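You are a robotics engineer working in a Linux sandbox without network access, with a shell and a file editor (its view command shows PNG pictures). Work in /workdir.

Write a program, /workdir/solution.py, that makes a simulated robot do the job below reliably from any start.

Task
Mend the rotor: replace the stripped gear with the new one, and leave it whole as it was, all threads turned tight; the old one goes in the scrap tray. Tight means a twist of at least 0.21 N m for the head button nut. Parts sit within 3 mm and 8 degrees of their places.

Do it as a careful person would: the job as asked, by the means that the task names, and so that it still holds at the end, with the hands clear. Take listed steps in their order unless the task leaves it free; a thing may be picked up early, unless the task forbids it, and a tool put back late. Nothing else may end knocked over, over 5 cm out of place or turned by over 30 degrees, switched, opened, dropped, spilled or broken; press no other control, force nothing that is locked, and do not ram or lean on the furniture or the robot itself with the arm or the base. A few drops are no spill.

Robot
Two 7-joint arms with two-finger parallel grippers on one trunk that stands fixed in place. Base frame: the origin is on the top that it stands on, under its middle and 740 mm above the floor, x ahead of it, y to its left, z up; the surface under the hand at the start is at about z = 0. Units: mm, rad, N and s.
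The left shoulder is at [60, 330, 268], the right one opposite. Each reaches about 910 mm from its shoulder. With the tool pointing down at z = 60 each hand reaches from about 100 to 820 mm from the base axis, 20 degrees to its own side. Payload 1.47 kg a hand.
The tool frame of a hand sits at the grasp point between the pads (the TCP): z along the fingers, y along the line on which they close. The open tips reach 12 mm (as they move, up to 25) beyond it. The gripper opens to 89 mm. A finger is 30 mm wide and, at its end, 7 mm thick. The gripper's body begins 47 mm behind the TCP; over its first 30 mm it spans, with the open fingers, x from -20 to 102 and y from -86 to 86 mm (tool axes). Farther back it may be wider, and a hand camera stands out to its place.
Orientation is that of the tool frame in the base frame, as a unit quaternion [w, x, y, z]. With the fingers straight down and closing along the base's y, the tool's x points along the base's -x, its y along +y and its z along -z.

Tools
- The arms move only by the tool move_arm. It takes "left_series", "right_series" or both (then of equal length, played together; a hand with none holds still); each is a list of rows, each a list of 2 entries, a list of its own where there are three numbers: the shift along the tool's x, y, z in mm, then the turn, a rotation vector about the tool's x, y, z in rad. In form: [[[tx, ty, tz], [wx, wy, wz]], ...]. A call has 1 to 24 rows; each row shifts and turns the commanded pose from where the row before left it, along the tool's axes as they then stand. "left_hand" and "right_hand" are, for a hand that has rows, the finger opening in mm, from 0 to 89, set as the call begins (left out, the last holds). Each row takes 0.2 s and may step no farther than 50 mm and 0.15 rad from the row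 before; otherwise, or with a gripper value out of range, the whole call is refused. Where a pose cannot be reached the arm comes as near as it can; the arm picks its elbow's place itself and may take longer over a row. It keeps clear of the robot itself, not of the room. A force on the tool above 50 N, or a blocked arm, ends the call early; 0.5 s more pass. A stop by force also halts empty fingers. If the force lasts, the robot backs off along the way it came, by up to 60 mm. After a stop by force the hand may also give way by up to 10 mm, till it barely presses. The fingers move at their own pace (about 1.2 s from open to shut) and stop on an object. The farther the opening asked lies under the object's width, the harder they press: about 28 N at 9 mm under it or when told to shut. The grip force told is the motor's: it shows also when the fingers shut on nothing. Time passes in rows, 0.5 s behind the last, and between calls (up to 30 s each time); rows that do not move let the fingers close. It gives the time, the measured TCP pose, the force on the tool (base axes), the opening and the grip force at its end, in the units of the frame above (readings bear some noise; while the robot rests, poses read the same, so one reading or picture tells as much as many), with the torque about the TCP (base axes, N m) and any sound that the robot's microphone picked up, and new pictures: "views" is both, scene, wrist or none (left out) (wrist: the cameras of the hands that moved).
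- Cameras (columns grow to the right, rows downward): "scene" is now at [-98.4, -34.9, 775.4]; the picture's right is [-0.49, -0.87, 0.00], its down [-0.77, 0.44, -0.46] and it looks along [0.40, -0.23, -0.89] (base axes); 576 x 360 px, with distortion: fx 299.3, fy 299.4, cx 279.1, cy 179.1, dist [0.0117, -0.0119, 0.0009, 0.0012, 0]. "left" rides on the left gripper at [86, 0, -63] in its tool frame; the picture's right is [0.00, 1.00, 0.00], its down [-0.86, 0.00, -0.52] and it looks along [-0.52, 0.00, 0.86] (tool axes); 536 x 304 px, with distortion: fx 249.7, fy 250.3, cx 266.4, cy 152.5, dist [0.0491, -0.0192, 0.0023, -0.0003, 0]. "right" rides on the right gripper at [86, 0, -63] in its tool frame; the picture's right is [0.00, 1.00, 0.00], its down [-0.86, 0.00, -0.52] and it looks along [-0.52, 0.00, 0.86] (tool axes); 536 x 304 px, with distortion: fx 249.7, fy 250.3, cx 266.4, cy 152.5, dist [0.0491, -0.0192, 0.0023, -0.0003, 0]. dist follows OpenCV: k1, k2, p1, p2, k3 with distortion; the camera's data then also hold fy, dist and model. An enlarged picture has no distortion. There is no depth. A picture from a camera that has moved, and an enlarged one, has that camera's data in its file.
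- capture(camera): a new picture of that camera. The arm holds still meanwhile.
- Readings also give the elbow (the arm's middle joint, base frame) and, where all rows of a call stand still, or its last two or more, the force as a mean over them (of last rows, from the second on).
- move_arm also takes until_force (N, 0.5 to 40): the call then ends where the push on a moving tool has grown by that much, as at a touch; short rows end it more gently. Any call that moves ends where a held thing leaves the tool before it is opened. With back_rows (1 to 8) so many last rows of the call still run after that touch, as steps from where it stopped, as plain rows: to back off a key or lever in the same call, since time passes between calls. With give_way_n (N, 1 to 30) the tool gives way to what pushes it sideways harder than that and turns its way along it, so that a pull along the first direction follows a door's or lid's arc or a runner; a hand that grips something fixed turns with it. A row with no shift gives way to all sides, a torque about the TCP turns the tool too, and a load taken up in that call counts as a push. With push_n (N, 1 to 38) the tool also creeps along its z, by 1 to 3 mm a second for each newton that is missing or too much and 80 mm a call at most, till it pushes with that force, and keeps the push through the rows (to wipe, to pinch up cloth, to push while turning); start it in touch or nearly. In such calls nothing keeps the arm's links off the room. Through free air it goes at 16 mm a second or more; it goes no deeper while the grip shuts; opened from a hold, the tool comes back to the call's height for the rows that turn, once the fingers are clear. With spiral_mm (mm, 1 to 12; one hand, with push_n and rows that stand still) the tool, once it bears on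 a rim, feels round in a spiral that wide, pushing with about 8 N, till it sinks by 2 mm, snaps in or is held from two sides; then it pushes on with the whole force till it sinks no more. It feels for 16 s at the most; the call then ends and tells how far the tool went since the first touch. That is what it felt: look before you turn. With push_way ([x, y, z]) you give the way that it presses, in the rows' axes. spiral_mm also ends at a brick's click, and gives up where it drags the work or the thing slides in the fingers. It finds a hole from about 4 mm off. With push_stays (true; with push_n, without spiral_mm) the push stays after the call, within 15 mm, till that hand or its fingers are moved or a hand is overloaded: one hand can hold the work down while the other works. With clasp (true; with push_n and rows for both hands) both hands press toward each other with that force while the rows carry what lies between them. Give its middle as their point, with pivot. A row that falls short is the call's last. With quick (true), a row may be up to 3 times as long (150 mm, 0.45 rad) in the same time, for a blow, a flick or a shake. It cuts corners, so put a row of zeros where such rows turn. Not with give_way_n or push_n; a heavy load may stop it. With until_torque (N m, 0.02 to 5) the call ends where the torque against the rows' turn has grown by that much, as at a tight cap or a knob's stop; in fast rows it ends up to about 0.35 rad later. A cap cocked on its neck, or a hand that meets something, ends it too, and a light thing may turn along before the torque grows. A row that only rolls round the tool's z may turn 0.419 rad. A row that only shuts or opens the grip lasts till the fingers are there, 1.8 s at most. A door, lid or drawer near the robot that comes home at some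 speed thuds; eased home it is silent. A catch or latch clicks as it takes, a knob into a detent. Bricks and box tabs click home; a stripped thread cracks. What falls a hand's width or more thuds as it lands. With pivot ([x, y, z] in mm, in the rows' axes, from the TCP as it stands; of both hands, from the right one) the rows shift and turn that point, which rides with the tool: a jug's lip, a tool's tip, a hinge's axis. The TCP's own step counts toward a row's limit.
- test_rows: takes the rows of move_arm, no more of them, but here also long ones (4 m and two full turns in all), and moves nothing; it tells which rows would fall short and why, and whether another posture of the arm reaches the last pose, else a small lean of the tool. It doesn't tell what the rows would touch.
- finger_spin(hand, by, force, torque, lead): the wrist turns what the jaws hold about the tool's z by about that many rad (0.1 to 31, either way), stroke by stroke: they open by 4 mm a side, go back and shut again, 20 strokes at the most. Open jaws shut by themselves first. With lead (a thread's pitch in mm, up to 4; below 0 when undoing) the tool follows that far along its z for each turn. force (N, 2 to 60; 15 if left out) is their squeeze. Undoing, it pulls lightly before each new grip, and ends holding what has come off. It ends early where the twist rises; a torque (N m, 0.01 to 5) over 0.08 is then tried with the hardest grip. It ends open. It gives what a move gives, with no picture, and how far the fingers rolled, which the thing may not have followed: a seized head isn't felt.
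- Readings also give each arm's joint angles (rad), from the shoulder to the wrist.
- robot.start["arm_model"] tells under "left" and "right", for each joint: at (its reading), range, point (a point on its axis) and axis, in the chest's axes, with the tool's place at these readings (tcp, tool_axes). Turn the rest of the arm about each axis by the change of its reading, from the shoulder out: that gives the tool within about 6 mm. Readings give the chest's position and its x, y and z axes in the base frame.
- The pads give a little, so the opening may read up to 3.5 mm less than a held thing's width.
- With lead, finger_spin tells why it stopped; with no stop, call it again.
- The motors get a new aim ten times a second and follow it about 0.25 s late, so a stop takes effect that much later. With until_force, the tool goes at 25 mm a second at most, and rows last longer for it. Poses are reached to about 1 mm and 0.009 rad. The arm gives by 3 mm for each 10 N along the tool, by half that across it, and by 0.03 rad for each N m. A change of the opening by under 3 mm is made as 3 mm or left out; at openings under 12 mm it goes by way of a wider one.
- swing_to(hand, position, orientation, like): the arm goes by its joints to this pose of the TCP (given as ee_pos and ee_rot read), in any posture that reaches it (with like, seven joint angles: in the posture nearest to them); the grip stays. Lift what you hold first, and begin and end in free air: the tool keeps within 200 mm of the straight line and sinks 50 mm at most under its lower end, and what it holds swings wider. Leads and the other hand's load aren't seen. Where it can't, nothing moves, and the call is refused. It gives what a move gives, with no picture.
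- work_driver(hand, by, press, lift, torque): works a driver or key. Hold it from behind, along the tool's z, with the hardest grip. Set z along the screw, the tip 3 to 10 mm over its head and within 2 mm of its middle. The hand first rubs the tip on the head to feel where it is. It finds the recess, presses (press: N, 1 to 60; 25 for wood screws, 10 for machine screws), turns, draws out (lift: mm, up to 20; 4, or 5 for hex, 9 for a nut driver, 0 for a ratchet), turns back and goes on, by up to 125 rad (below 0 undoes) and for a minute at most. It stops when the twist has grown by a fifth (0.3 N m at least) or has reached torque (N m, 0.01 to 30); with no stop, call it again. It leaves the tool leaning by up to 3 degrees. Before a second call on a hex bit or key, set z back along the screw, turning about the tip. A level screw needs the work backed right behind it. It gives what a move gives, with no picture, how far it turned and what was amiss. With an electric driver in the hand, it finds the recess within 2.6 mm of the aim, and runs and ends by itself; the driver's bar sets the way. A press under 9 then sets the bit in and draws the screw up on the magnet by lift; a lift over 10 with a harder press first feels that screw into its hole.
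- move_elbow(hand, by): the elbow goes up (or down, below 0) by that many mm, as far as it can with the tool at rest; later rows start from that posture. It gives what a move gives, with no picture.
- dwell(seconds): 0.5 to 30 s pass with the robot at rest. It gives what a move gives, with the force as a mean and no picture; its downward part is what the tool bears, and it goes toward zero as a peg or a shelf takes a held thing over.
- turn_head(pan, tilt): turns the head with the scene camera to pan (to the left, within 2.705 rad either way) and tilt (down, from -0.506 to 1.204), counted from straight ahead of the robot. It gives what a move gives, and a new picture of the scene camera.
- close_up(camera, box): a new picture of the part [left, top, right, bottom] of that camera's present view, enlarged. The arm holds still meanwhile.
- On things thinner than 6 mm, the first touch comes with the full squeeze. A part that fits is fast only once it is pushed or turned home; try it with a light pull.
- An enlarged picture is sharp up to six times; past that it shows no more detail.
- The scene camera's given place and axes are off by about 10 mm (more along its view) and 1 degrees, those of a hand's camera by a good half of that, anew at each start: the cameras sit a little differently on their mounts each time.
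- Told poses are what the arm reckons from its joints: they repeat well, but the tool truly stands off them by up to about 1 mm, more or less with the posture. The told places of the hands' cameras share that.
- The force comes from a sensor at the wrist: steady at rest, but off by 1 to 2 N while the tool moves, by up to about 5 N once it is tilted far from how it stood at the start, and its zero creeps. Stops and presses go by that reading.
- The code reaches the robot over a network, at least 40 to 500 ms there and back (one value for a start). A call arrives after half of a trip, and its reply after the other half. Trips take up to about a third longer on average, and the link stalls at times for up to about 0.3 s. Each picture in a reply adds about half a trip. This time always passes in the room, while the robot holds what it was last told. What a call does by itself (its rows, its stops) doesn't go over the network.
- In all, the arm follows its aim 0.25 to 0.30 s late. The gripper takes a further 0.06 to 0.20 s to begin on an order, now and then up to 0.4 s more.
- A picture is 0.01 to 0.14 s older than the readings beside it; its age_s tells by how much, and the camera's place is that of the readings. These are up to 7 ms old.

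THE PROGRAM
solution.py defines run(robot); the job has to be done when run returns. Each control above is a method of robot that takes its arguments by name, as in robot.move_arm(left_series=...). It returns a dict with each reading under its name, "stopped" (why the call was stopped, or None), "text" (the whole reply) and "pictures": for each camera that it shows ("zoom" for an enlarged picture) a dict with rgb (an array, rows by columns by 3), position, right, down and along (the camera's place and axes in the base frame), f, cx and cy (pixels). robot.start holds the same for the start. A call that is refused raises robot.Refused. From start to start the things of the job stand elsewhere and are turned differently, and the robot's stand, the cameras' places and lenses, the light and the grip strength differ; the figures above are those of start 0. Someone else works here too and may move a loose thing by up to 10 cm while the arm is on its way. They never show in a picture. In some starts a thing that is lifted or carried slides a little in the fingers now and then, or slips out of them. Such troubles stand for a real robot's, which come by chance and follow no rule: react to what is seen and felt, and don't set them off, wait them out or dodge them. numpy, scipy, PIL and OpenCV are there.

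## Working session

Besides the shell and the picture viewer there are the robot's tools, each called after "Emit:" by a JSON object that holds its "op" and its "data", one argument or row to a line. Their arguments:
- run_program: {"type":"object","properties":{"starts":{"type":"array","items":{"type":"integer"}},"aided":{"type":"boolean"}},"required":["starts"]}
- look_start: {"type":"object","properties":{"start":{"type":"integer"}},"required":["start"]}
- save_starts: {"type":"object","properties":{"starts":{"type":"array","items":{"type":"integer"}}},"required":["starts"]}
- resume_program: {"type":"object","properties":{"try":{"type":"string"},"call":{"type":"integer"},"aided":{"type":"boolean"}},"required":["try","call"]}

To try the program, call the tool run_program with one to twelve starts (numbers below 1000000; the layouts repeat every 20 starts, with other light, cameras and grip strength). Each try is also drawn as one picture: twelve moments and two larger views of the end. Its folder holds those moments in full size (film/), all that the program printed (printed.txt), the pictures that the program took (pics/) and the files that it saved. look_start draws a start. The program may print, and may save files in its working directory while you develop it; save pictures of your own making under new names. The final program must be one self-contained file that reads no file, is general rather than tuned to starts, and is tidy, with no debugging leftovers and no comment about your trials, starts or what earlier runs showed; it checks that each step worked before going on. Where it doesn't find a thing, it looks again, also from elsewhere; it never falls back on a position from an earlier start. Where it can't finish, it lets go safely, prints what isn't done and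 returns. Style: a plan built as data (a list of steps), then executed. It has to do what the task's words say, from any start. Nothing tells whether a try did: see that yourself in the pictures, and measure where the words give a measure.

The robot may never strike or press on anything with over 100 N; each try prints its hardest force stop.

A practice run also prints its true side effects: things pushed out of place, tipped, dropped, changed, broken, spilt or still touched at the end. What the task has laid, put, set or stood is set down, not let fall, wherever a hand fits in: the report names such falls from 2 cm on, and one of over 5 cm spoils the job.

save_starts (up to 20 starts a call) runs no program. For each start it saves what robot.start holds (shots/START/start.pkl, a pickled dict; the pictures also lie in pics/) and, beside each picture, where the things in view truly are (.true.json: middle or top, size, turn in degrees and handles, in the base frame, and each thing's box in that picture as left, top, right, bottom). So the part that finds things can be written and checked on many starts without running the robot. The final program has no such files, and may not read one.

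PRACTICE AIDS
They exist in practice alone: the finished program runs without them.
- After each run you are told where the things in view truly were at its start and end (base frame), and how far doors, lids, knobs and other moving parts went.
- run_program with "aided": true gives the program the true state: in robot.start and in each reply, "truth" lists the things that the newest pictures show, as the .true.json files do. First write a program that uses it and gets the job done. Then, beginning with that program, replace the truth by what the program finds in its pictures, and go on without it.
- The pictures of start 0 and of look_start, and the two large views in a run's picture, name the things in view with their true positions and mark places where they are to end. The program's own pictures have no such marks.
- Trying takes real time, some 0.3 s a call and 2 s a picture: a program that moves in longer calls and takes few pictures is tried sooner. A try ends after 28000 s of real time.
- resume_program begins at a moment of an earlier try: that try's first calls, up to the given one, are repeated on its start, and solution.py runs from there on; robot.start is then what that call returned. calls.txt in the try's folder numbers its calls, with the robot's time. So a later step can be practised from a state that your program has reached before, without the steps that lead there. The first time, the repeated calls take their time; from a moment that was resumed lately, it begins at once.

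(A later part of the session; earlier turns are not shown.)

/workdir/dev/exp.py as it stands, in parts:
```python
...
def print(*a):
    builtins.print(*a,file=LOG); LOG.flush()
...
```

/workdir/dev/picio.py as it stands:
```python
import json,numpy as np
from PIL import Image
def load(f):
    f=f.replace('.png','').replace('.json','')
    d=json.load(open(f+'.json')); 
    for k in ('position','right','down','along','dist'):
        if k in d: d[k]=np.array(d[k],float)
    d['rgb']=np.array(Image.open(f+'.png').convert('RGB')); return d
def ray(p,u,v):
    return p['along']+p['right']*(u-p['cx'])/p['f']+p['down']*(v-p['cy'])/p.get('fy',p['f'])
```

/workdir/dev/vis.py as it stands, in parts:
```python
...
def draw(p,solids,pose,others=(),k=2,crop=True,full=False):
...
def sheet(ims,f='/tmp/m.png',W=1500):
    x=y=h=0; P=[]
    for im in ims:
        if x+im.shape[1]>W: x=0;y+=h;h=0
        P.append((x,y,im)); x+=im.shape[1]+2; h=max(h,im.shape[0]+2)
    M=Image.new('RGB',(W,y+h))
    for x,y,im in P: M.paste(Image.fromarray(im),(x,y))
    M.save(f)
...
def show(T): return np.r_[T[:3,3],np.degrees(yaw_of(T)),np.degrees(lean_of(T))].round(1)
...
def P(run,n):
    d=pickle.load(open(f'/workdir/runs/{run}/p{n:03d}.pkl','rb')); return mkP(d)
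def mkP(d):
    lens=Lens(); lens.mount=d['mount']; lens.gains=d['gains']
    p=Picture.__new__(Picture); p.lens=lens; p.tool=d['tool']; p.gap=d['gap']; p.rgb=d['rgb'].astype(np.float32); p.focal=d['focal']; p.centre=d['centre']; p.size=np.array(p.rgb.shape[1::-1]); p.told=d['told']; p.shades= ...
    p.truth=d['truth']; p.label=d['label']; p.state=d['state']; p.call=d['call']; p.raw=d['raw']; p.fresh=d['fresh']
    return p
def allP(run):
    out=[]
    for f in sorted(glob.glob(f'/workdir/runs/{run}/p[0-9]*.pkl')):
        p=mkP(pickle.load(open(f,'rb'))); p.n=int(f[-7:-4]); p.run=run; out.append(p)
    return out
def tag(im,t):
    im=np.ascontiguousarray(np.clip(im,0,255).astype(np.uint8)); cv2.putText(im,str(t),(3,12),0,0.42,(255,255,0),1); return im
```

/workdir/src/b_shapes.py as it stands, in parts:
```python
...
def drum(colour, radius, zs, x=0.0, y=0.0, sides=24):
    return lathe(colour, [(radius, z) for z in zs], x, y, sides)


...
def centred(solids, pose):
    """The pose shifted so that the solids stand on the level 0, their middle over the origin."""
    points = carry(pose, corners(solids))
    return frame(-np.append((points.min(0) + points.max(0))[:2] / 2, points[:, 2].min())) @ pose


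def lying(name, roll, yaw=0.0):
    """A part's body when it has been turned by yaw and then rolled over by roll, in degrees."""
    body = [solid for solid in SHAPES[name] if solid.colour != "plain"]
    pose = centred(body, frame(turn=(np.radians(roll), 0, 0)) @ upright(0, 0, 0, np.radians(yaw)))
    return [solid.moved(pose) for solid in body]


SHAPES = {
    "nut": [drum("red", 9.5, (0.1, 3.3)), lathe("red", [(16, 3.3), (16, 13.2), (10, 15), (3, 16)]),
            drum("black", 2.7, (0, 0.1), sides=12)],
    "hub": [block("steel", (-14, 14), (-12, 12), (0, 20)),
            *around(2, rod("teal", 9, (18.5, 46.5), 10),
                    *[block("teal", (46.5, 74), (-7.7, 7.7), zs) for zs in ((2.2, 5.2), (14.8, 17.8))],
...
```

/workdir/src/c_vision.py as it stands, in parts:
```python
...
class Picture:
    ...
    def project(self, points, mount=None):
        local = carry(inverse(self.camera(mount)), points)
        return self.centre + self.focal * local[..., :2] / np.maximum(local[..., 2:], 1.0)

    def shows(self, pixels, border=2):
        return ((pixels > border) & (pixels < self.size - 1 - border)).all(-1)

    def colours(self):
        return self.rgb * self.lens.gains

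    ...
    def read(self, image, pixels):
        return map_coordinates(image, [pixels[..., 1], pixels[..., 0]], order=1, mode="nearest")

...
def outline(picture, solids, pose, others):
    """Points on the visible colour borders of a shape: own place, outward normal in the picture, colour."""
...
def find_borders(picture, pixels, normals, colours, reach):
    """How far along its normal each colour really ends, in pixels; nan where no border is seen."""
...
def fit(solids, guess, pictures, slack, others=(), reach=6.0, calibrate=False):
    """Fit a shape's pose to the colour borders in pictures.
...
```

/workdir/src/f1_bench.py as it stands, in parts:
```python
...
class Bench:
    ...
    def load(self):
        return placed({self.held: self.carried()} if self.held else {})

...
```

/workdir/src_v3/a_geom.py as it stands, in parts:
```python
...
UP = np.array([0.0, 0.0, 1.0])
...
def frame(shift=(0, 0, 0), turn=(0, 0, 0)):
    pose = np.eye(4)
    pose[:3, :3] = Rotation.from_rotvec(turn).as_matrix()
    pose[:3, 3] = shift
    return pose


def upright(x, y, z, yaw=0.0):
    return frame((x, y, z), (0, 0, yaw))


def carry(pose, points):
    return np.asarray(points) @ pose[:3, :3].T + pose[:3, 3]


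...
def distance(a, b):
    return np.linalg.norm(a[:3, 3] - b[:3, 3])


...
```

Emit:
{"op": "run_program", "data": {
  "starts": [1,7,12,13],
  "aided": true
}}

```text
start 1: the program ran to its end; ended at 1657 s after 1002 calls; force stops 0; side effects: none; picture: runs/027_start1/film.png
truly, at the start (base frame, mm): mast stand middle [301.0, -149.0, 88.0], turned -146.0 degrees; tail drive gear middle [301.0, -149.0, 39.0], turned -146.0 degrees; new gear middle [131.0, 58.0, 18.0], turned 106.0 degrees; bearing bridge middle [308.0, -159.0, 96.0], turned -146.0 degrees; swashplate middle [308.0, -159.0, 105.0], turned -146.0 degrees; swash driver middle [301.0, -149.0, 124.0], turned -146.0 degrees; rotor hub middle [301.0, -149.0, 145.0], turned -146.0 degrees; head button nut middle [301.0, -149.0, 163.0], turned -146.0 degrees; stripped gear middle [301.0, -149.0, 54.0], turned -146.0 degrees; rotor leaflet middle [548.0, -120.0, 133.0], turned -92.0 degrees; grey kit board middle [286.0, -141.0, 11.0], turned -90.0 degrees; scrap tray middle [314.0, -401.0, 22.0], turned -90.0 degrees
truly, at the end (base frame, mm): mast stand middle [301.0, -149.0, 88.0], turned -146.0 degrees; tail drive gear middle [301.0, -149.0, 39.0], turned -144.0 degrees; new gear middle [301.0, -149.0, 54.0], turned -146.0 degrees; bearing bridge middle [309.0, -159.0, 96.0], turned -146.0 degrees; swashplate middle [197.0, -370.0, 21.0], turned -161.0 degrees; swash driver middle [170.0, -467.0, 16.0], turned 27.0 degrees; rotor hub middle [384.0, 67.0, 19.0], turned -105.0 degrees; head button nut middle [297.0, 139.0, 17.0], turned 73.0 degrees; stripped gear middle [313.0, -401.0, 24.0], turned 46.0 degrees; scrap top [314.0, -401.0, 13.0], turned -90.0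 degrees; scrap tray middle [314.0, -401.0, 22.0], turned -90.0 degrees; grey kit board middle [285.0, -141.0, 11.0], turned -90.0 degrees; rotor leaflet middle [548.0, -120.0, 133.0], turned -92.0 degrees
driver 1: driver on its side 90
driver 2: driver on its back 180
tumble driver the fingers did not find the driver on its back
swashplate 1: swashplate on its back 180
swashplate end: swashplate 0
tumble collar a place is out of reach
nut 1: nut on its side 90
tumble nut the fingers did not find the nut on its side
mount swashplate: the swashplate is out of reach
mount swashplate: the swashplate is out of reach
mount swashplate: the swashplate is out of reach
Not done: mount swashplate; mount driver; mount hub; start_thread nut; screw_down nut; tighten nut; inspect.
t 1656.6 calls 1002 pics 221

start 7: the program ran to its end; ended at 799 s after 502 calls; force stops 0; side effects: none; picture: runs/027_start7/film.png
truly, at the start (base frame, mm): mast stand middle [299.0, -160.0, 88.0], turned -128.0 degrees; tail drive gear middle [299.0, -160.0, 39.0], turned -128.0 degrees; new gear middle [139.0, 61.0, 19.0], turned 12.0 degrees; bearing bridge middle [308.0, -168.0, 96.0], turned -128.0 degrees; swashplate middle [308.0, -167.0, 105.0], turned -128.0 degrees; swash driver middle [299.0, -160.0, 124.0], turned -128.0 degrees; rotor hub middle [299.0, -160.0, 145.0], turned -128.0 degrees; head button nut middle [299.0, -160.0, 163.0], turned -128.0 degrees; stripped gear middle [299.0, -160.0, 54.0], turned -128.0 degrees; scrap top [314.0, -419.0, 13.0], turned -90.0 degrees; rotor leaflet middle [540.0, -159.0, 133.0], turned -91.0 degrees; grey kit board middle [284.0, -159.0, 11.0], turned -90.0 degrees
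truly, at the end (base frame, mm): mast stand middle [299.0, -160.0, 88.0], turned -128.0 degrees; tail drive gear middle [299.0, -160.0, 39.0], turned -128.0 degrees; new gear middle [139.0, 61.0, 19.0], turned 12.0 degrees; bearing bridge middle [308.0, -168.0, 96.0], turned -128.0 degrees; swashplate middle [249.0, -108.0, 37.0], turned -153.0 degrees; swash driver middle [274.0, 44.0, 16.0], turned 140.0 degrees; rotor hub middle [366.0, 74.0, 19.0], turned -120.0 degrees; head button nut middle [373.0, 170.0, 17.0], turned -85.0 degrees; stripped gear middle [299.0, -160.0, 54.0], turned -128.0 degrees; scrap top [314.0, -419.0, 13.0], turned -90.0 degrees; rotor leaflet middle [540.0, -159.0, 133.0], turned -91.0 degrees; grey kit board middle [284.0, -159.0, 11.0], turned -90.0 degrees; scrap tray middle [314.0, -419.0, 22.0], turned -90.0 degrees
driver 1: driver on its side 90
driver 2: driver on its back 180
driver end: driver 0
swashplate 1: swashplate on its back 180
tumble swashplate the swashplate on its back is no longer where it was
tumble swashplate: the swashplate on its back is no longer where it was
tumble swashplate: the swashplate is nowhere to be seen
tumble swashplate: the swashplate is nowhere to be seen
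Not done: tumble swashplate; set_aside bridge; set_aside collar; tumble collar; tumble nut; scrap old gear; mount new gear; mount collar; mount bridge; mount swashplate; mount driver; mount hub; start_thread nut; screw_down nut; tighten nut; inspect.
t 799.1 calls 502 pics 120

start 12: the program ran to its end; ended at 790 s after 489 calls; force stops 0; side effects: none; picture: runs/027_start12/film.png
truly, at the start (base frame, mm): mast stand middle [293.0, -144.0, 88.0], turned -91.0 degrees; tail drive gear middle [293.0, -144.0, 39.0], turned -91.0 degrees; new gear middle [142.0, -69.0, 19.0], turned -117.0 degrees; bearing bridge middle [305.0, -144.0, 96.0], turned -91.0 degrees; swashplate middle [305.0, -144.0, 105.0], turned -91.0 degrees; swash driver middle [293.0, -144.0, 124.0], turned -91.0 degrees; rotor hub middle [293.0, -144.0, 145.0], turned -91.0 degrees; head button nut middle [293.0, -144.0, 163.0], turned -91.0 degrees; stripped gear middle [293.0, -144.0, 54.0], turned -91.0 degrees; scrap top [320.0, -400.0, 13.0], turned -90.0 degrees; scrap tray middle [320.0, -400.0, 22.0], turned -90.0 degrees; rotor leaflet middle [549.0, -136.0, 133.0], turned -91.0 degrees; grey kit board middle [290.0, -140.0, 11.0], turned -90.0 degrees
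truly, at the end (base frame, mm): mast stand middle [292.0, -144.0, 88.0], turned -91.0 degrees; tail drive gear middle [292.0, -144.0, 39.0], turned -91.0 degrees; new gear middle [142.0, -69.0, 19.0], turned -117.0 degrees; bearing bridge middle [305.0, -145.0, 96.0], turned -91.0 degrees; swashplate middle [262.0, 162.0, 42.0], turned 28.0 degrees; swash driver middle [313.0, 106.0, 16.0], turned 131.0 degrees; rotor hub middle [371.0, 68.0, 19.0], turned -120.0 degrees; head button nut middle [379.0, 162.0, 17.0], turned -52.0 degrees; stripped gear middle [292.0, -144.0, 54.0], turned -91.0 degrees; scrap top [320.0, -400.0, 13.0], turned -90.0 degrees; rotor leaflet middle [549.0, -136.0, 133.0], turned -91.0 degrees; grey kit board middle [290.0, -140.0, 11.0], turned -90.0 degrees; scrap tray middle [320.0, -400.0, 22.0], turned -90.0 degrees
driver 1: driver on its side 90
driver 2: driver on its back 180
driver end: driver 0
tumble swashplate the swashplate is nowhere to be seen
tumble swashplate: the swashplate is nowhere to be seen
tumble swashplate: the swashplate is nowhere to be seen
tumble swashplate: the swashplate is nowhere to be seen
Not done: tumble swashplate; set_aside bridge; set_aside collar; tumble collar; tumble nut; scrap old gear; mount new gear; mount collar; mount bridge; mount swashplate; mount driver; mount hub; start_thread nut; screw_down nut; tighten nut; inspect.
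t 790.4 calls 489 pics 120

start 13: the program ran to its end; ended at 1887 s after 1059 calls; force stops 0; side effects: none; picture: runs/027_start13/film.png
truly, at the start (base frame, mm): mast stand middle [280.0, -182.0, 88.0], turned -111.0 degrees; tail drive gear middle [280.0, -182.0, 39.0], turned -111.0 degrees; new gear middle [139.0, 4.0, 18.0], turned 4.0 degrees; bearing bridge middle [292.0, -187.0, 96.0], turned -111.0 degrees; swashplate middle [291.0, -187.0, 105.0], turned -111.0 degrees; swash driver middle [280.0, -182.0, 124.0], turned -111.0 degrees; rotor hub middle [280.0, -182.0, 145.0], turned -111.0 degrees; head button nut middle [280.0, -182.0, 163.0], turned -111.0 degrees; stripped gear middle [280.0, -182.0, 54.0], turned -111.0 degrees; scrap top [320.0, -400.0, 13.0], turned -90.0 degrees; rotor leaflet middle [555.0, -164.0, 133.0], turned -88.0 degrees; grey kit board middle [290.0, -140.0, 11.0], turned -90.0 degrees; scrap tray middle [320.0, -400.0, 22.0], turned -90.0 degrees
truly, at the end (base frame, mm): mast stand middle [280.0, -182.0, 88.0], turned -111.0 degrees; tail drive gear middle [280.0, -182.0, 39.0], turned -115.0 degrees; new gear middle [280.0, -182.0, 54.0], turned 10.0 degrees; bearing bridge middle [292.0, -187.0, 96.0], turned -111.0 degrees; swashplate middle [292.0, -187.0, 105.0], turned -110.0 degrees; swash driver middle [280.0, -183.0, 124.0], turned 69.0 degrees; rotor hub middle [281.0, -182.0, 145.0], turned -111.0 degrees; head button nut middle [202.0, -414.0, 17.0], turned 122.0 degrees; stripped gear middle [320.0, -400.0, 24.0], turned -135.0 degrees; scrap top [320.0, -400.0, 13.0], turned -90.0 degrees; scrap tray middle [320.0, -400.0, 22.0], turned -90.0 degrees; grey kit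 board middle [290.0, -140.0, 11.0], turned -90.0 degrees
driver 1: driver on its side 90
driver 2: driver on its back 180
driver end: driver 0
swashplate 1: swashplate on its side 90
tumble swashplate the swashplate on its side cannot be made out
collar 1: collar on its side 90
collar 2: collar 180
collar end: collar 180
nut 1: nut on its side 90
nut 2: nut on its back 180
nut end: nut 0
start_thread nut: the nut is out of reach
start_thread nut: the nut is out of reach
start_thread nut: the nut is out of reach
Not done: start_thread nut; screw_down nut; tighten nut; inspect.
t 1887.2 calls 1059 pics 241
```

```bash
cd /workdir; for r in 1 7 12 13; do echo == $r; grep -n "identify\|RAISED\|free_spot \|< best_grasp\|> leave\|< locate" runs/027_start$r/log.txt | sed 's/  */ /g' | awk -F: '$1>330' | grep -v "> free_spot\|> identify" | awk '{k=$0; sub(/^[0-9]*: */,"",k); if(k!=p) print; p=k}' | cut -c1-170 | head -${N:-48}; done
```

```text
== 1
395:< identify driver on its side [ 182.8 -463.8 9. -7.3 0. ] true [183.0, -463.0, 23.0] -6.0 tilt 90 T90
429: < locate [ 182.6 -463.5 9. -7.6 0. ] true [183.0, -463.0, 23.0] -6.0 tilt 90
432: < best_grasp ([ 182.6 -463.5 9. -7.6 0. ],G14,[ 182.6 -463.5 45.2 -7.6 180. ],28.0) 
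458:> leave
461: < free_spot [ 192. -448. 9. -45. 0.] held driver on its side [ 181.3 -472.9 33.7 -7.9 50. ] true [183.0, -463.0, 43.0] -8.0 tilt 90
544:< identify driver on its back [ 187.8 -456.3 9. 18.9 0. ] true [189.0, -456.0, 16.0] 18.0 tilt 180 T180
571: < locate [ 188.1 -456.5 9. 18.8 0. ] true [189.0, -456.0, 16.0] 18.0 tilt 180
578: < best_grasp ([ 188.1 -456.5 9. 18.8 0. ],G24x,[ 188.1 -456.5 36.8 -6.2 180. ],38.0) 
597: RAISED Trouble('the fingers did not find the driver on its back')
681: < identify driver on its back [ 187.8 -457.4 9. 19. 0. ] true [189.0, -456.0, 16.0] 18.0 tilt 180 T180
738: < locate [ 188. -457.6 9. 19.1 0. ] true [189.0, -456.0, 16.0] 18.0 tilt 180
745: < best_grasp ([ 188. -457.6 9. 19.1 0. ],G24x,[ 188. -457.6 36.8 -25.9 180. ],38.0) 
770: < free_spot [ 186. -472. 9. 60. 0.] held driver on its back [ 188.1 -457.1 29.6 19.2 0.1] true [187.0, -457.0, 36.0] 43.0 tilt 180
817: < locate [ 184.7 -472.2 9. 84.7 0. ] true [185.0, -472.0, 16.0] 84.0 tilt 180
820: < best_grasp ([ 184.7 -472.2 9. 84.7 0. ],G31,[ 184.2 -477.8 39.8 -95.3 148. ],45.0) 
845: > leave
850: < free_spot [ 192. -466. 9. -165. 0.] held driver on its back [ 186.3 -448.4 36.1 75.6 89.8] true [184.0, -472.0, 36.0] 84.0 tilt 180
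930: < identify driver [ 169.6 -467.6 9. 26.6 0. ] err [-0.4 -0.6 0. ] -0.4 T0
955: < free_spot [330. 128. 9. 120. 0.] held swashplate [ 300.4 -149.9 175.8 -145.5 0. ] err [-0.8 -0.8 -0.2] 0.5
996: < locate [329.5 127.3 9. 122.6 0. ] err [ 0.1 -0.7 0. ] 2.6
999: < best_grasp ([329.5 127.3 9. 122.6 0. ],G44x,[329.5 127.3 37. 32.6 180. ],58.0) 
1022: < free_spot [204. -52. 9. 120. 0.] held swashplate [329.3 126.7 28.8 122.4 0. ] err [-1.1 -0.3 -0.2] 2.4
1068: < locate [203.2 -51.9 9. 119.1 0. ] err [-0.4 -0.3 0. ] 2.1
1071: < best_grasp ([203.2 -51.9 9. 119.1 0. ],G44,[207.7 -49.4 39.1 29.1 148. ],58.0) 
1095:> leave
1098: < free_spot [ 378. -238. 9. 165. 0.] held swashplate [163.3 -73.5 39.5 119. 90. ] err [-40.4 -22. 10.5] 2.0
1176:< identify swashplate on its back [ 371.5 -295.8 9. -2.5 0. ] true [377.0, -284.0, 21.0] 157.0 tilt 180 T180
1200: < locate [ 371.4 -295.6 9. -2.5 0. ] true [377.0, -284.0, 21.0] 157.0 tilt 180
1203: < best_grasp ([ 371.4 -295.6 9. -107.5 0. ],G44,[ 373. -290.8 46.1 72.5 148. ],58.0) 
1228: > leave
1233: < free_spot [264. 32. 9. -45. 0.] held swashplate on its back [ 364.3 -315.7 40. -17.5 90. ] true [376.0, -283.0, 41.0] 156.0 tilt 179
1306: < identify swashplate on its side [ 262.4 33.3 9. -135.1 0. ] true [267.0, 34.0, 42.0] -135.0 tilt 90 T90
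1423: < locate [ 266.9 32.2 6.3 -133.8 7.4] true [267.0, 34.0, 42.0] -135.0 tilt 90
1426: < best_grasp ([ 266.9 32.2 6.3 -133.8 7.4],G22,[261.6 31.6 47.3 46.2 172.6],36.0) 
1450: > leave
1453: < free_spot [ 192. -352. 9. 180. 0.] held swashplate on its side [ 279.2 18. 37.9 -133.6 54.9] true [265.0, 34.0, 62.0] -135.0 tilt 94
1529: < identify swashplate [ 192.6 -359.2 9. -163.1 0. ] err [-0.5 -0.5 0. ] -2.1 T0
1554: < free_spot [264. -10. 9. 180. 0.] held bridge [ 300.4 -149.6 176.2 -145.5 0.2] err [0.5 0.2 0.2] -0.5
1597: < free_spot [ 390. -28. 9. -150.3 0. ] held collar [ 300.5 -149.4 175.7 -146. 0.1] err [-0.5 -0.4 -0.3] -0.0
1640: < locate [ 390.3 -28.9 9. -151. 0. ] err [-0.7 -0.9 0. ] 0.0
1643: < best_grasp ([390.3 -28.9 9. -61. 0. ],G21,[387.4 -23.8 40.1 119. 148. ],35.0) 
1667:> leave
1674: < free_spot [ 174. -202. 9. -75. 0.] held collar [399.6 -47.1 35.8 41.5 90.1] err [ 9.6 -18.1 6.8] -0.0
1690: RAISED Trouble('a place is out of reach')
1763: < identify collar on its side [ 172.4 -202.2 9. 4.7 0. ] true [173.0, -202.0, 19.0] -175.0 tilt 90 T90
1843: < locate [ 172.2 -202.4 9. 4.5 0. ] true [173.0, -202.0, 19.0] -175.0 tilt 90
1846: < best_grasp ([ 172.2 -202.4 9. 4.5 0. ],G13.5,[ 172.2 -202.4 44.2 -175.5 180. ],27.5) 
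1871: > leave
== 7
345: < locate [275.8 37.4 9. 164.2 0. ] err [-0.2 -0.6 0. ] 0.2
348: < best_grasp ([275.8 37.4 9. 164.2 0. ],G31,[281.2 35.9 39.8 -15.8 148. ],45.0) 
371:> leave
374: < free_spot [258. 68. 9. -45. 0.] held driver [251.9 43.2 36.4 74.3 90. ] err [-23.1 6.2 7.4] -89.7
491:< identify driver on its side [269.6 60.6 9. 85.2 0. ] true [269.0, 61.0, 23.0] 86.0 tilt 90 T90
520: < locate [269.6 60.4 9. 85.3 0. ] true [269.0, 61.0, 23.0] 86.0 tilt 90
523: < best_grasp ([269.6 60.4 9. 85.3 0. ],G14,[269.6 60.4 45.2 85.3 180. ],28.0) 
546:> leave
549: < free_spot [216. -58. 9. 120. 0.] held driver on its side [279.1 60.1 33.2 85.4 49.7] true [270.0, 61.0, 43.0] 86.0 tilt 90
659:< identify driver on its back [223.4 -48.5 9. 8.2 0. ] true [223.0, -48.0, 16.0] -172.0 tilt 180 T180
684: < locate [223.6 -48.2 9. 8.5 0. ] true [223.0, -48.0, 16.0] -172.0 tilt 180
687: < best_grasp ([223.6 -48.2 9. 8.5 0. ],G31,[229.2 -47.4 39.8 8.5 148. ],45.0) 
710: > leave
713: < free_spot [258. 62. 9. 135. 0.] held driver on its back [199.4 -51.6 35.1 101.3 90. ] true [223.0, -48.0, 36.0] -171.0 tilt 180
778: < identify driver [273.6 44.2 9. 139.7 0. ] err [-0.4 0.2 0. ] -0.3 T0
801: < free_spot [306. 110. 9. -90.4 0. ] held swashplate [ 298.7 -160.4 176.3 -128.3 0. ] err [ 0.2 -0.7 0.3] -0.3
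844: < locate [306.7 109.8 9. -92.8 0. ] err [-0.3 -0.4 0. ] -1.8
847: < best_grasp ([306.7 109.8 9. -92.8 0. ],G44,[301.7 110. 39.1 177.2 148. ],58.0) 
870:> leave
873: < free_spot [ 372. -250. 9. 165. 0.] held swashplate [352.9 106.4 40.7 -92.8 90. ] err [45.9 -2.8 11.7] -1.8
959:< identify swashplate on its back [ 347.3 -317.2 9. 3.2 0. ] true [354.0, -307.0, 21.0] 148.0 tilt 180 T180
986: < locate [ 346.8 -317.1 9. 3.3 0. ] true [354.0, -307.0, 21.0] 148.0 tilt 180
989: < best_grasp ([ 346.8 -317.1 9. 108.3 0. ],G44x,[ 346.8 -317.1 45. -71.7 180. ],58.0) 
1013: < free_spot [ 216. -46. 9. -120. 0.] held swashplate on its back [ 347.1 -317.3 28.9 108.2 0.1] true [353.0, -307.0, 41.0] 148.0 tilt 180
1059: < locate [ 216.2 -46. 9. -120. 0. ] true [204.0, -49.0, 22.0] -76.0 tilt 180
1062: < best_grasp ([ 216.2 -46. 9. -120. 0. ],G44,[218.7 -41.6 46.1 60. 148. ],58.0) 
1077: RAISED Trouble('the swashplate on its back is no longer where it was')
1162: < identify swashplate on its back [216.2 -46. 9. 0.5 0. ] true [204.0, -49.0, 22.0] -76.0 tilt 180 T180
1214: < locate [216.1 -45.8 9. 0.5 0. ] true [204.0, -49.0, 22.0] -76.0 tilt 180
1217: < best_grasp ([216.1 -45.8 9. -89.5 0. ],G44,[216.1 -40.7 46.1 90.5 148. ],58.0) 
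1234: RAISED Trouble('the swashplate on its back is no longer where it was')
1310: < identify swashplate on its back [216.3 -46.1 9. -1.3 0. ] true [204.0, -49.0, 22.0] -76.0 tilt 180 T180
1363: < locate [216.3 -46.2 9. -1.3 0. ] true [204.0, -49.0, 22.0] -76.0 tilt 180
1366: < best_grasp ([216.3 -46.2 9. 178.7 0. ],G44,[221.4 -46.3 46.1 -1.3 148. ],58.0) 
1391: > leave
1395: < free_spot [ 186. -130. 9. 180. 0.] held swashplate on its back [194. -46.4 39.3 88.7 90. ] true [204.0, -50.0, 40.0] -76.0 tilt 179
1480: RAISED Trouble('the swashplate is nowhere to be seen')
== 12
384:< identify driver on its side [315.2 123.9 9. 79.2 0. ] true [315.0, 123.0, 23.0] 77.0 tilt 90 T90
413: < locate [315.9 123.4 9. 77.1 0. ] true [315.0, 123.0, 23.0] 77.0 tilt 90
416: < best_grasp ([315.9 123.4 9. 77.1 0. ],G14,[315.9 123.4 45.2 77.1 180. ],28.0) 
439:> leave
442: < free_spot [264. 158. 9. 60. 0.] held driver on its side [324.7 121.3 33.3 77.2 50.2] true [315.0, 123.0, 42.0] 77.0 tilt 90
508:< identify driver on its back [273.3 155.3 9. 132.1 0. ] true [273.0, 155.0, 16.0] 131.0 tilt 180 T180
531: < locate [273.2 155.4 9. 131.5 0. ] true [273.0, 155.0, 16.0] 131.0 tilt 180
534: < best_grasp ([273.2 155.4 9. 131.5 0. ],G31x,[273.2 155.4 36.5 -48.5 180. ],45.0) 
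556: < free_spot [ 312. 128. 9. -120. 0.] held driver on its back [273.1 155.3 28.9 131.5 0.1] true [273.0, 155.0, 36.0] 132.0 tilt 180
597: < locate [ 310.9 128.5 9. -119.2 0. ] true [311.0, 128.0, 16.0] -120.0 tilt 180
600: < best_grasp ([ 310.9 128.5 9. -119.2 0. ],G31,[313.6 133.5 39.8 60.8 148. ],45.0) 
623: > leave
626: < free_spot [306. 128. 9. -60. 0.] held driver on its back [299.8 106.9 36.3 69. 90. ] true [312.0, 128.0, 36.0] -119.0 tilt 180
701: < identify driver [313.3 106.5 9. 130.7 0. ] err [0.3 0.5 0. ] -0.3 T0
724: < free_spot [264. 158. 9. -15.1 0. ] held swashplate [ 292.7 -144.3 175.6 -90.6 0. ] err [ 0.7 0.5 -0.4] 0.4
768: < locate [263.9 158.4 9. -14.3 0. ] err [0. 0. 0.] 0.7
771: < best_grasp ([263.9 158.4 9. -14.3 0. ],G44,[265.2 163.4 39.1 75.7 148. ],58.0) 
794:> leave
800: < free_spot [258. 158. 9. 30. 0.] held swashplate [258.5 137.2 40.7 -14.1 90. ] err [ -5.2 -20.3 11.7] 1.9
972: RAISED Trouble('the swashplate is nowhere to be seen')
== 13
396:< identify driver on its side [ 383.7 -269.3 9. 17.3 0. ] true [383.0, -268.0, 23.0] 18.0 tilt 90 T90
427: < locate [ 383.9 -269.4 9. 17.8 0. ] true [383.0, -268.0, 23.0] 18.0 tilt 90
430: < best_grasp ([ 383.9 -269.4 9. 17.8 0. ],G14,[ 383.9 -269.4 45.2 -162.2 180. ],28.0) 
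457:> leave
460: < free_spot [ 366. -64. 9. -120. 0.] held driver on its side [ 386.7 -279.7 33.8 17.7 50.3] true [384.0, -270.0, 43.0] 18.0 tilt 90
528:< identify driver on its back [358.6 -60.8 9. 130.7 0. ] true [359.0, -61.0, 16.0] -50.0 tilt 180 T180
551: < locate [359. -60.9 9. 131.1 0. ] true [359.0, -61.0, 16.0] -50.0 tilt 180
554: < best_grasp ([359. -60.9 9. 131.1 0. ],G31,[355.3 -56.7 39.8 131.1 148. ],45.0) 
577: > leave
580: < free_spot [390. -52. 9. -30. 0.] held driver on its back [374.9 -79.3 36.4 41.1 90. ] true [359.0, -61.0, 37.0] -49.0 tilt 180
649: < identify driver [370. -39.7 9. 163.8 0. ] err [0. 0.3 0. ] -0.2 T0
672: < free_spot [318. 134. 9. -29.7 0. ] held swashplate [ 280. -182.9 175.8 -110.6 0. ] err [ 0.2 -0.2 -0.2] 0.4
717: < locate [317.7 133.2 9. -29. 0. ] err [-0.3 -0.4 0. ] 1.0
720: < best_grasp ([317.7 133.2 9. -29. 0. ],G44,[320.2 137.7 39.1 61. 148. ],58.0) 
745:> leave
752: < free_spot [324. 128. 9. 30. 0.] held swashplate [307. 113.9 40.6 -29. 90. ] err [-11. -19.7 11.6] 1.0
913:< identify swashplate on its side [330.9 126.5 9. 24.6 0. ] true [332.0, 131.0, 42.0] 26.0 tilt 90 T90
1052: RAISED Trouble('the swashplate on its side cannot be made out')
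1149: < identify swashplate on its side [331.1 126.5 9. 23.3 0. ] true [332.0, 131.0, 42.0] 26.0 tilt 90 T90
1235: < locate [331. 126.9 9. 24.3 0. ] true [332.0, 131.0, 42.0] 26.0 tilt 90
1238: < best_grasp ([331. 126.9 9. 24.3 0. ],G22,[331. 126.9 50.4 24.3 180. ],36.0) 
1262: > leave
1265: < free_spot [318. 98. 9. 0. 0.] held swashplate on its side [322.6 144.3 38.7 24.4 49.9] true [333.0, 127.0, 62.0] 25.0 tilt 91
1332: < identify swashplate [320.3 113.7 9. -11.6 0. ] err [-0.2 0.4 0. ] 0.4 T0
1355: < free_spot [ 174. -136. 9. -90. 0.] held bridge [ 280.1 -182.6 175.8 -110.6 0.1] err [-0.2 -0.1 -0.2] 0.4
1401: < free_spot [294. 20. 9. -89.5 0. ] held collar [ 280. -183.1 175.4 -110.6 0. ] err [ 0. -0.1 -0.6] -0.0
1442: < locate [293. 20.1 9. -88.7 0. ] err [-0. 0.1 0. ] 0.0
1445: < best_grasp ([ 293. 20.1 9. -178.7 0. ],G21,[298.8 20.2 40.1 1.3 148. ],35.0) 
1469:> leave
1472: < free_spot [ 210. -466. 9. -150. 0.] held collar [ 273.1 19.3 35.4 -138.1 89.9] err [-19.9 -0.7 6.4] 0.0
1550:< identify collar on its side [ 207.6 -470.3 9. -61.2 0. ] true [207.0, -470.0, 19.0] -63.0 tilt 90 T90
1583: < locate [ 208.1 -470.2 9. -64.7 0. ] true [207.0, -470.0, 19.0] -63.0 tilt 90
1586: < best_grasp ([ 208.1 -470.2 9. -64.7 0. ],G13.5,[ 208.1 -470.2 44.2 -64.7 180. ],27.5) 
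1612:> leave
1615: < free_spot [ 192. -346. 9. 0. 0.] held collar on its side [ 199.6 -473.5 32.2 -64.5 50. ] true [207.0, -470.0, 39.0] -65.0 tilt 90
1682:< identify collar [ 190.9 -353.9 9. 1.1 0. ] err [-0.1 0.1 0. ] 0.0 T180
1707: < locate [ 378.3 164.8 9. -119.9 0. ] err [ 0.3 -0.2 0. ] -0.0
1710: < best_grasp ([378.3 164.8 9. -59.9 0. ],G32,[375.5 169.6 39.7 120.1 148. ],46.0) 
1737:> leave
1740: < free_spot [ 204. -466. 9. -150. 0.] held nut [388.6 146.7 36.3 -47.6 89.9] err [ 10.6 -18.3 7.3] 0.0
1820:< identify nut on its side [ 204.5 -465.3 9. -59.2 0. ] true [205.0, -465.0, 25.0] 120.0 tilt 90 T90
1853: < locate [ 204.9 -465.2 9. -60.9 0. ] true [205.0, -465.0, 25.0] 120.0 tilt 90
1856: < best_grasp ([ 204.9 -465.2 9. -60.9 0. ],G16,[ 204.9 -465.2 45.3 -60.9 180. ],30.0) 
1881:> leave
1884: < free_spot [ 204. -406. 9. 0. 0.] held nut on its side [ 194.8 -471. 35.3 -60.7 50. ] true [204.0, -465.0, 44.0] 120.0 tilt 90
1959:< identify nut on its back [ 202.5 -410.7 9. 2.3 0. ] true [202.0, -411.0, 17.0] 105.0 tilt 180 T180
1985: < locate [ 202.5 -410.7 9. 2.3 0. ] true [202.0, -411.0, 17.0] 105.0 tilt 180
1988: < best_grasp ([ 202.5 -410.7 9. 122.3 0. ],G32,[ 205.4 -415.4 39.7 -57.7 148. ],46.0) 
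```

```bash
cd /workdir && cat > /tmp/c.py <<'E'
exec(open('/workdir/dev/vis.py').read())
ims=[]
for run in ('027_start1','027_start7','027_start12','027_start13'):
    last=None; cnt=0
    for p in allP(run):
        n='swashplate'
        if n in p.fresh and p.raw[n]['tilt']>10 and p.label[-1] in('identify','locate','still_there'):
            c=np.array(p.raw[n]['centre']); q=p.project(c); k=p.focal/np.linalg.norm(p.told[:3,3]-c)
            if not p.shows(q,10): continue
            key=tuple(c)
            if key!=last: cnt=0
            last=key
            if k<1.9 and run!='027_start12' and not (run=='027_start7' and p.raw[n]['centre'][0]==249): continue
            cnt+=1
            if cnt>4: continue
            h=int(45*k); x,y=q.astype(int)
            im=np.pad(p.colours(),((200,200),(200,200),(0,0)))[max(y-h+200,0):y+h+200,max(x-h+200,0):x+h+200]
            ims.append(tag(cv2.resize(im*1.4,(245,245),interpolation=cv2.INTER_CUBIC),f"{run[9:]} {p.n} {p.label[-1][:4]} t{p.raw[n]['tilt']}"))
print(len(ims)); sheet(ims[:30])
E
python3 /tmp/c.py | cut -c1-300
```

```text
28
```

View /tmp/m.png

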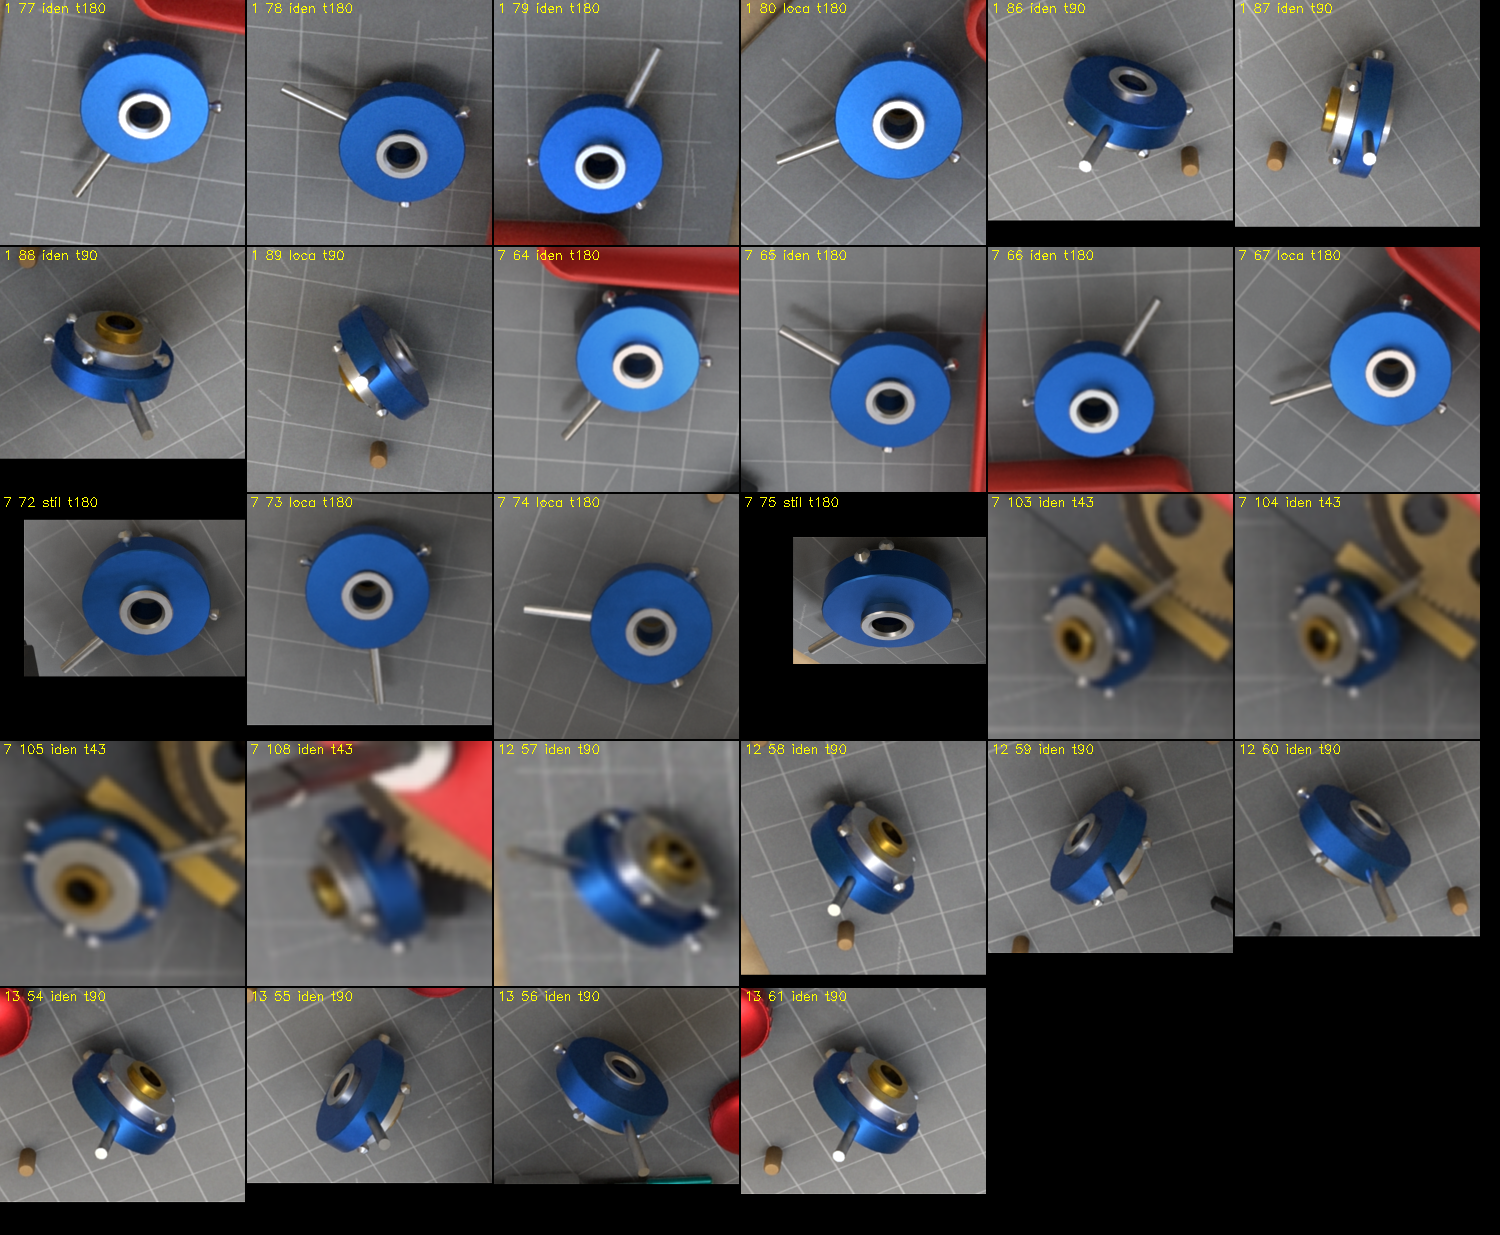

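```bash
cd /workdir && cat > /tmp/c.py <<'E'
exec(open('/workdir/dev/vis.py').read())
n='swashplate'
G=[]
for run,nums in (('027_start1',[77,78,79]),('027_start1',[86,87,88]),('027_start7',[64,65,66]),('027_start7',[72]),('027_start7',[75]),('027_start12',[58,59,60]),('027_start13',[54,55,56])):
    ps=[P(run,k) for k in nums]
    for p in ps: p.lens=ps[0].lens
    print(ps[0].raw[n]); G.append(ps)
def mk(a,b,c,d,e,f,g,h):
    return [drum("steel",a,(0,b)),drum("blue",c,(b,d)),drum("steel",e,(d,f)),drum("brass",g,(f,h))]
x=np.array([8,3,22,13,16.3,18,8,23.])
def body(x,roll):
    SHAPES['tmp']=mk(*x); return lying('tmp',roll)
start=[upright(371.5,-295.8,9),upright(262.4,33.3,9,np.radians(-135)),upright(347,-317,9),upright(347,-317,9),upright(216,-46,9),upright(262,160,9,np.radians(28)),upright(331,126.5,9,np.radians(25))]
rolls=[180,90,180,180,180,90,90]
def poses(x,PS):
    out=[]
    for ps,T,r in zip(G,PS,rolls):
        T,a=fit(body(x,r),T,ps,(2,2,2,.05,.05,.05*(r==90)) if len(ps)>1 else (1,1,.3,0,0,0),reach=6); out.append(T); print('   ',show(T),round(a,2))
    return out
def score(x,PS):
    out=[]
    for ps,T,r in zip(G,PS,rolls):
      SHAPES['tmp']=mk(*x); M=centred(mk(*x0),frame(turn=(np.radians(r),0,0))); S=[s.moved(M) for s in mk(*x)]
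      for p in ps:
        pts,nn,c=outline(p,S,T,[]); k=p.focal/distance(p.told,T)
        if len(pts)<8: continue
        m=find_borders(p,p.project(carry(T,pts)),nn,c,max(3,int(2.5*k)))/k
        out.append(np.nan_to_num(np.exp(-(m/.8)**2)).mean())
    return np.mean(out)
PS=start
for it in range(4):
    x0=x.copy(); PS=poses(x,PS); s=score(x,PS); print(it,round(s,3),x.round(1),flush=True)
    for k in range(len(x)):
        for sg in (1,-1):
            moved=False
            for _ in range(4):
                y=x.copy(); y[k]+=sg*(.6 if it<2 else .3); t=score(y,PS)
                if t>s+3e-4: x,s,moved=y,t,True
                else: break
            if moved: break
print(round(s,3),x.round(1))
sheet([tag(draw(p,body(x,r),T,k=2),p.n) if 0 else draw(p,body(x,r),T,k=1 if len(ps)==1 else 2) for ps,T,r in zip(G,poses(x,PS),rolls) for p in ps])
E
python3 /tmp/c.py | cut -c1-200
```

```text
{'name': 'swashplate', 'centre': [377.0, -284.0, 21.0], 'size': [44.0, 68.0, 24.0], 'yaw': 157.0, 'tilt': 180, 'foot_top_z': [9.0, 33.0]}
{'name': 'swashplate', 'centre': [267.0, 34.0, 42.0], 'size': [44.0, 68.0, 24.0], 'yaw': -135.0, 'tilt': 90, 'foot_top_z': [3.0, 80.0]}
{'name': 'swashplate', 'centre': [354.0, -307.0, 21.0], 'size': [44.0, 68.0, 24.0], 'yaw': 148.0, 'tilt': 180, 'foot_top_z': [9.0, 33.0]}
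{'name': 'swashplate', 'centre': [204.0, -49.0, 22.0], 'size': [44.0, 68.0, 24.0], 'yaw': -76.0, 'tilt': 180, 'foot_top_z': [10.0, 34.0]}
{'name': 'swashplate', 'centre': [204.0, -49.0, 22.0], 'size': [44.0, 68.0, 24.0], 'yaw': -76.0, 'tilt': 180, 'foot_top_z': [10.0, 34.0]}
{'name': 'swashplate', 'centre': [262.0, 162.0, 42.0], 'size': [44.0, 68.0, 24.0], 'yaw': 28.0, 'tilt': 90, 'foot_top_z': [3.0, 80.0]}
{'name': 'swashplate', 'centre': [332.0, 131.0, 42.0], 'size': [44.0, 68.0, 24.0], 'yaw': 26.0, 'tilt': 90, 'foot_top_z': [3.0, 80.0]}
    [ 371.8 -295.8    9.5    0.     1.2] 0.84
    [ 263.7   31.7    7.6 -135.4    0.6] 0.74
    [ 347.4 -317.3   10.     0.     0.8] 0.84
    [ 347. -317.    9.    0.    0.] 0.0
    [216.9 -44.9   8.7   0.    0. ] 0.59
    [259.8 160.5   7.3  28.2   2. ] 0.63
    [329.9 127.9   7.2  26.    1.2] 0.66
0 0.653 [ 8.   3.  22.  13.  16.3 18.   8.  23. ]
    [ 371.9 -295.8   10.2    0.     1.4] 0.93
    [ 263.9   31.4    7.6 -135.3    0.9] 0.84
    [ 347.7 -317.4   10.9    0.     1.9] 0.95
    [ 347. -317.    9.    0.    0.] 0.0
    [216.6 -45.4   8.8   0.    0. ] 0.6
    [259.6 160.8   7.3  28.2   2. ] 0.74
    [329.8 128.3   7.3  25.9   1.2] 0.72
1 0.715 [ 8.6  3.  22.  13.  16.3 19.2  8.  22.4]
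    [ 371.9 -295.8   10.2    0.     1.5] 0.93
    [ 263.7   31.2    7.6 -135.3    1.3] 0.83
    [ 347.8 -317.5   10.9    0.     2.2] 0.94
    [ 347. -317.    9.    0.    0.] 0.0
    [216.7 -45.3   8.9   0.    0. ] 0.6
    [259.7 160.9   7.3  28.2   2.4] 0.73
    [329.9 128.4   7.3  25.9   1.3] 0.72
2 0.716 [ 8.6  3.  22.  13.  16.3 19.2  8.  22.4]
    [ 371.9 -295.8   10.5    0.     1.5] 0.93
    [ 263.6   31.1    7.6 -135.4    1.9] 0.83
    [ 347.8 -317.5   11.2    0.     2.3] 0.94
    [ 347. -317.    9.    0.    0.] 0.0
    [216.5 -45.5   9.    0.    0. ] 0.58
    [259.8 161.    7.3  28.2   2.6] 0.75
    [329.9 128.5   7.4  25.9   1.3] 0.74
3 0.72 [ 8.6  3.  22.  13.  16.  18.9  8.  22.1]
0.72 [ 8.6  3.  22.  13.  16.  18.9  8.  22.1]
    [ 371.9 -295.8   10.5    0.     1.5] 0.93
    [ 263.4   30.9    7.6 -135.5    2.5] 0.84
    [ 347.8 -317.5   11.2    0.     2.3] 0.93
    [ 347. -317.    9.    0.    0.] 0.0
    [216.6 -45.5   9.1   0.    0. ] 0.6
    [259.7 161.    7.3  28.2   2.4] 0.74
    [329.9 128.6   7.4  25.9   1.3] 0.75
```

```bash
cd /workdir && cat > /tmp/c2.py <<'E'
exec(open('/workdir/dev/vis.py').read())
import random
name='swashplate'
data=[]
for run in sorted(os.listdir('/workdir/runs')):
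    if not run.startswith(('018','021','027')): continue
    for f in sorted(glob.glob(f'/workdir/runs/{run}/p[0-9]*.pkl')):
        d=pickle.load(open(f,'rb')); l=d['label'][-1]; st=d['state']
        if name not in d['fresh'] or d['raw'][name]['tilt']>1: continue
        G=d['truth'][name]
        if l not in('check_hold','still_there','locate','sits_right'): continue
        p=mkP(d); c=p.project(G[:3,3]+10*UP)
        if (l=='check_hold' and st['held']==name) or (l=='sits_right' and list(st['stack'])[-1]==name) or (l in('still_there','locate') and name in st['loose'] and np.abs(c-p.size/2).max()<(130 if l=='still_there' else 50)): data.append((p,G,l))
print(len(data))
pin=SHAPES[name][-1]
models={'old':SHAPES[name],
'new':[drum("steel",8.5,(0,3)),drum("blue",22,(3,13)),drum("steel",16,(13,18.8)),drum("brass",8,(18.8,23)),pin],
'new2':[drum("steel",8.5,(0,2)),drum("blue",22,(2,12)),drum("steel",16,(12,18)),drum("brass",8,(18,23)),pin],
'new3':[drum("steel",8.5,(0,2)),drum("blue",22,(2,12)),drum("plain",15,(12,16.6)),drum("steel",16.3,(16.6,17.9)),drum("brass",8,(17.9,22.6)),pin],
'new4':[drum("steel",8.5,(0,2)),drum("blue",22,(2,12)),drum("blue",15,(12,14.5)),drum("steel",16.3,(14.5,18)),drum("brass",8,(18,22.6)),pin],
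}
for k,S in models.items():
    out=''
    for lab in ('check_hold','still_there','locate','sits_right'):
        r=[]
        for p,G,l in data:
            if l!=lab: continue
            T,a=fit(S,G,[p],(1,1,5,0,0,0) if lab=='check_hold' else (.4,.4,3,0,0,0) if lab=='sits_right' else (3,3,1,0,0,0),reach=8 if lab=='check_hold' else 6); r.append([a,np.linalg.norm((T-G)[:2,3]),(T-G)[2,3]])
        r=np.array(r); out+=f" | {lab[:5]} a{np.percentile(r[:,0],[5,50]).round(2)} xy{np.percentile(r[:,1],[50,95]).round(1)} z{np.percentile(r[:,2],[5,50,95]).round(1)}"
    print(k,out)
E
python3 /tmp/c2.py | cut -c1-300
```

```text
166
old  | check a[0.73 0.87] xy[1.2 1.8] z[-0.5  0.3  2. ] | still a[0.67 0.91] xy[0.9 3.2] z[-0.4  0.1  1.1] | locat a[0.88 0.91] xy[1.1 1.9] z[-0.4 -0.1  0. ] | sits_ a[0.72 0.74] xy[0.4 0.7] z[-1.1 -0.   0.9]
new  | check a[0.72 0.8 ] xy[0.6 1.2] z[-0.6  0.2  1.7] | still a[0.75 0.79] xy[0.9 2.2] z[-0.1  0.4  1.2] | locat a[0.82 0.84] xy[0.8 1.5] z[-0.3 -0.1  0.2] | sits_ a[0.64 0.67] xy[0.2 0.6] z[-1.5 -0.5  0.5]
new2  | check a[0.7  0.76] xy[0.6 1.2] z[-0.1  0.8  2.4] | still a[0.72 0.77] xy[0.6 2. ] z[0.4 0.9 1.7] | locat a[0.82 0.84] xy[1.  1.8] z[-0.1  0.1  0.4] | sits_ a[0.64 0.67] xy[0.2 0.6] z[-0.7  0.3  1.3]
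new3  | check a[0.88 0.94] xy[0.7 1.2] z[-0.2  0.5  2.1] | still a[0.89 0.93] xy[0.6 2.2] z[-0.   0.5  1.4] | locat a[0.9  0.92] xy[1.  1.7] z[-0.2  0.   0.2] | sits_ a[0.7  0.74] xy[0.3 0.6] z[-1.  -0.1  0.9]
new4  | check a[0.68 0.75] xy[0.7 1.2] z[-0.4  0.4  2. ] | still a[0.67 0.79] xy[0.6 2.1] z[-0.1  0.4  1.3] | locat a[0.86 0.91] xy[1.  1.8] z[-0.3 -0.1  0.1] | sits_ a[0.67 0.69] xy[0.3 0.7] z[-1.1 -0.1  0.9]
```

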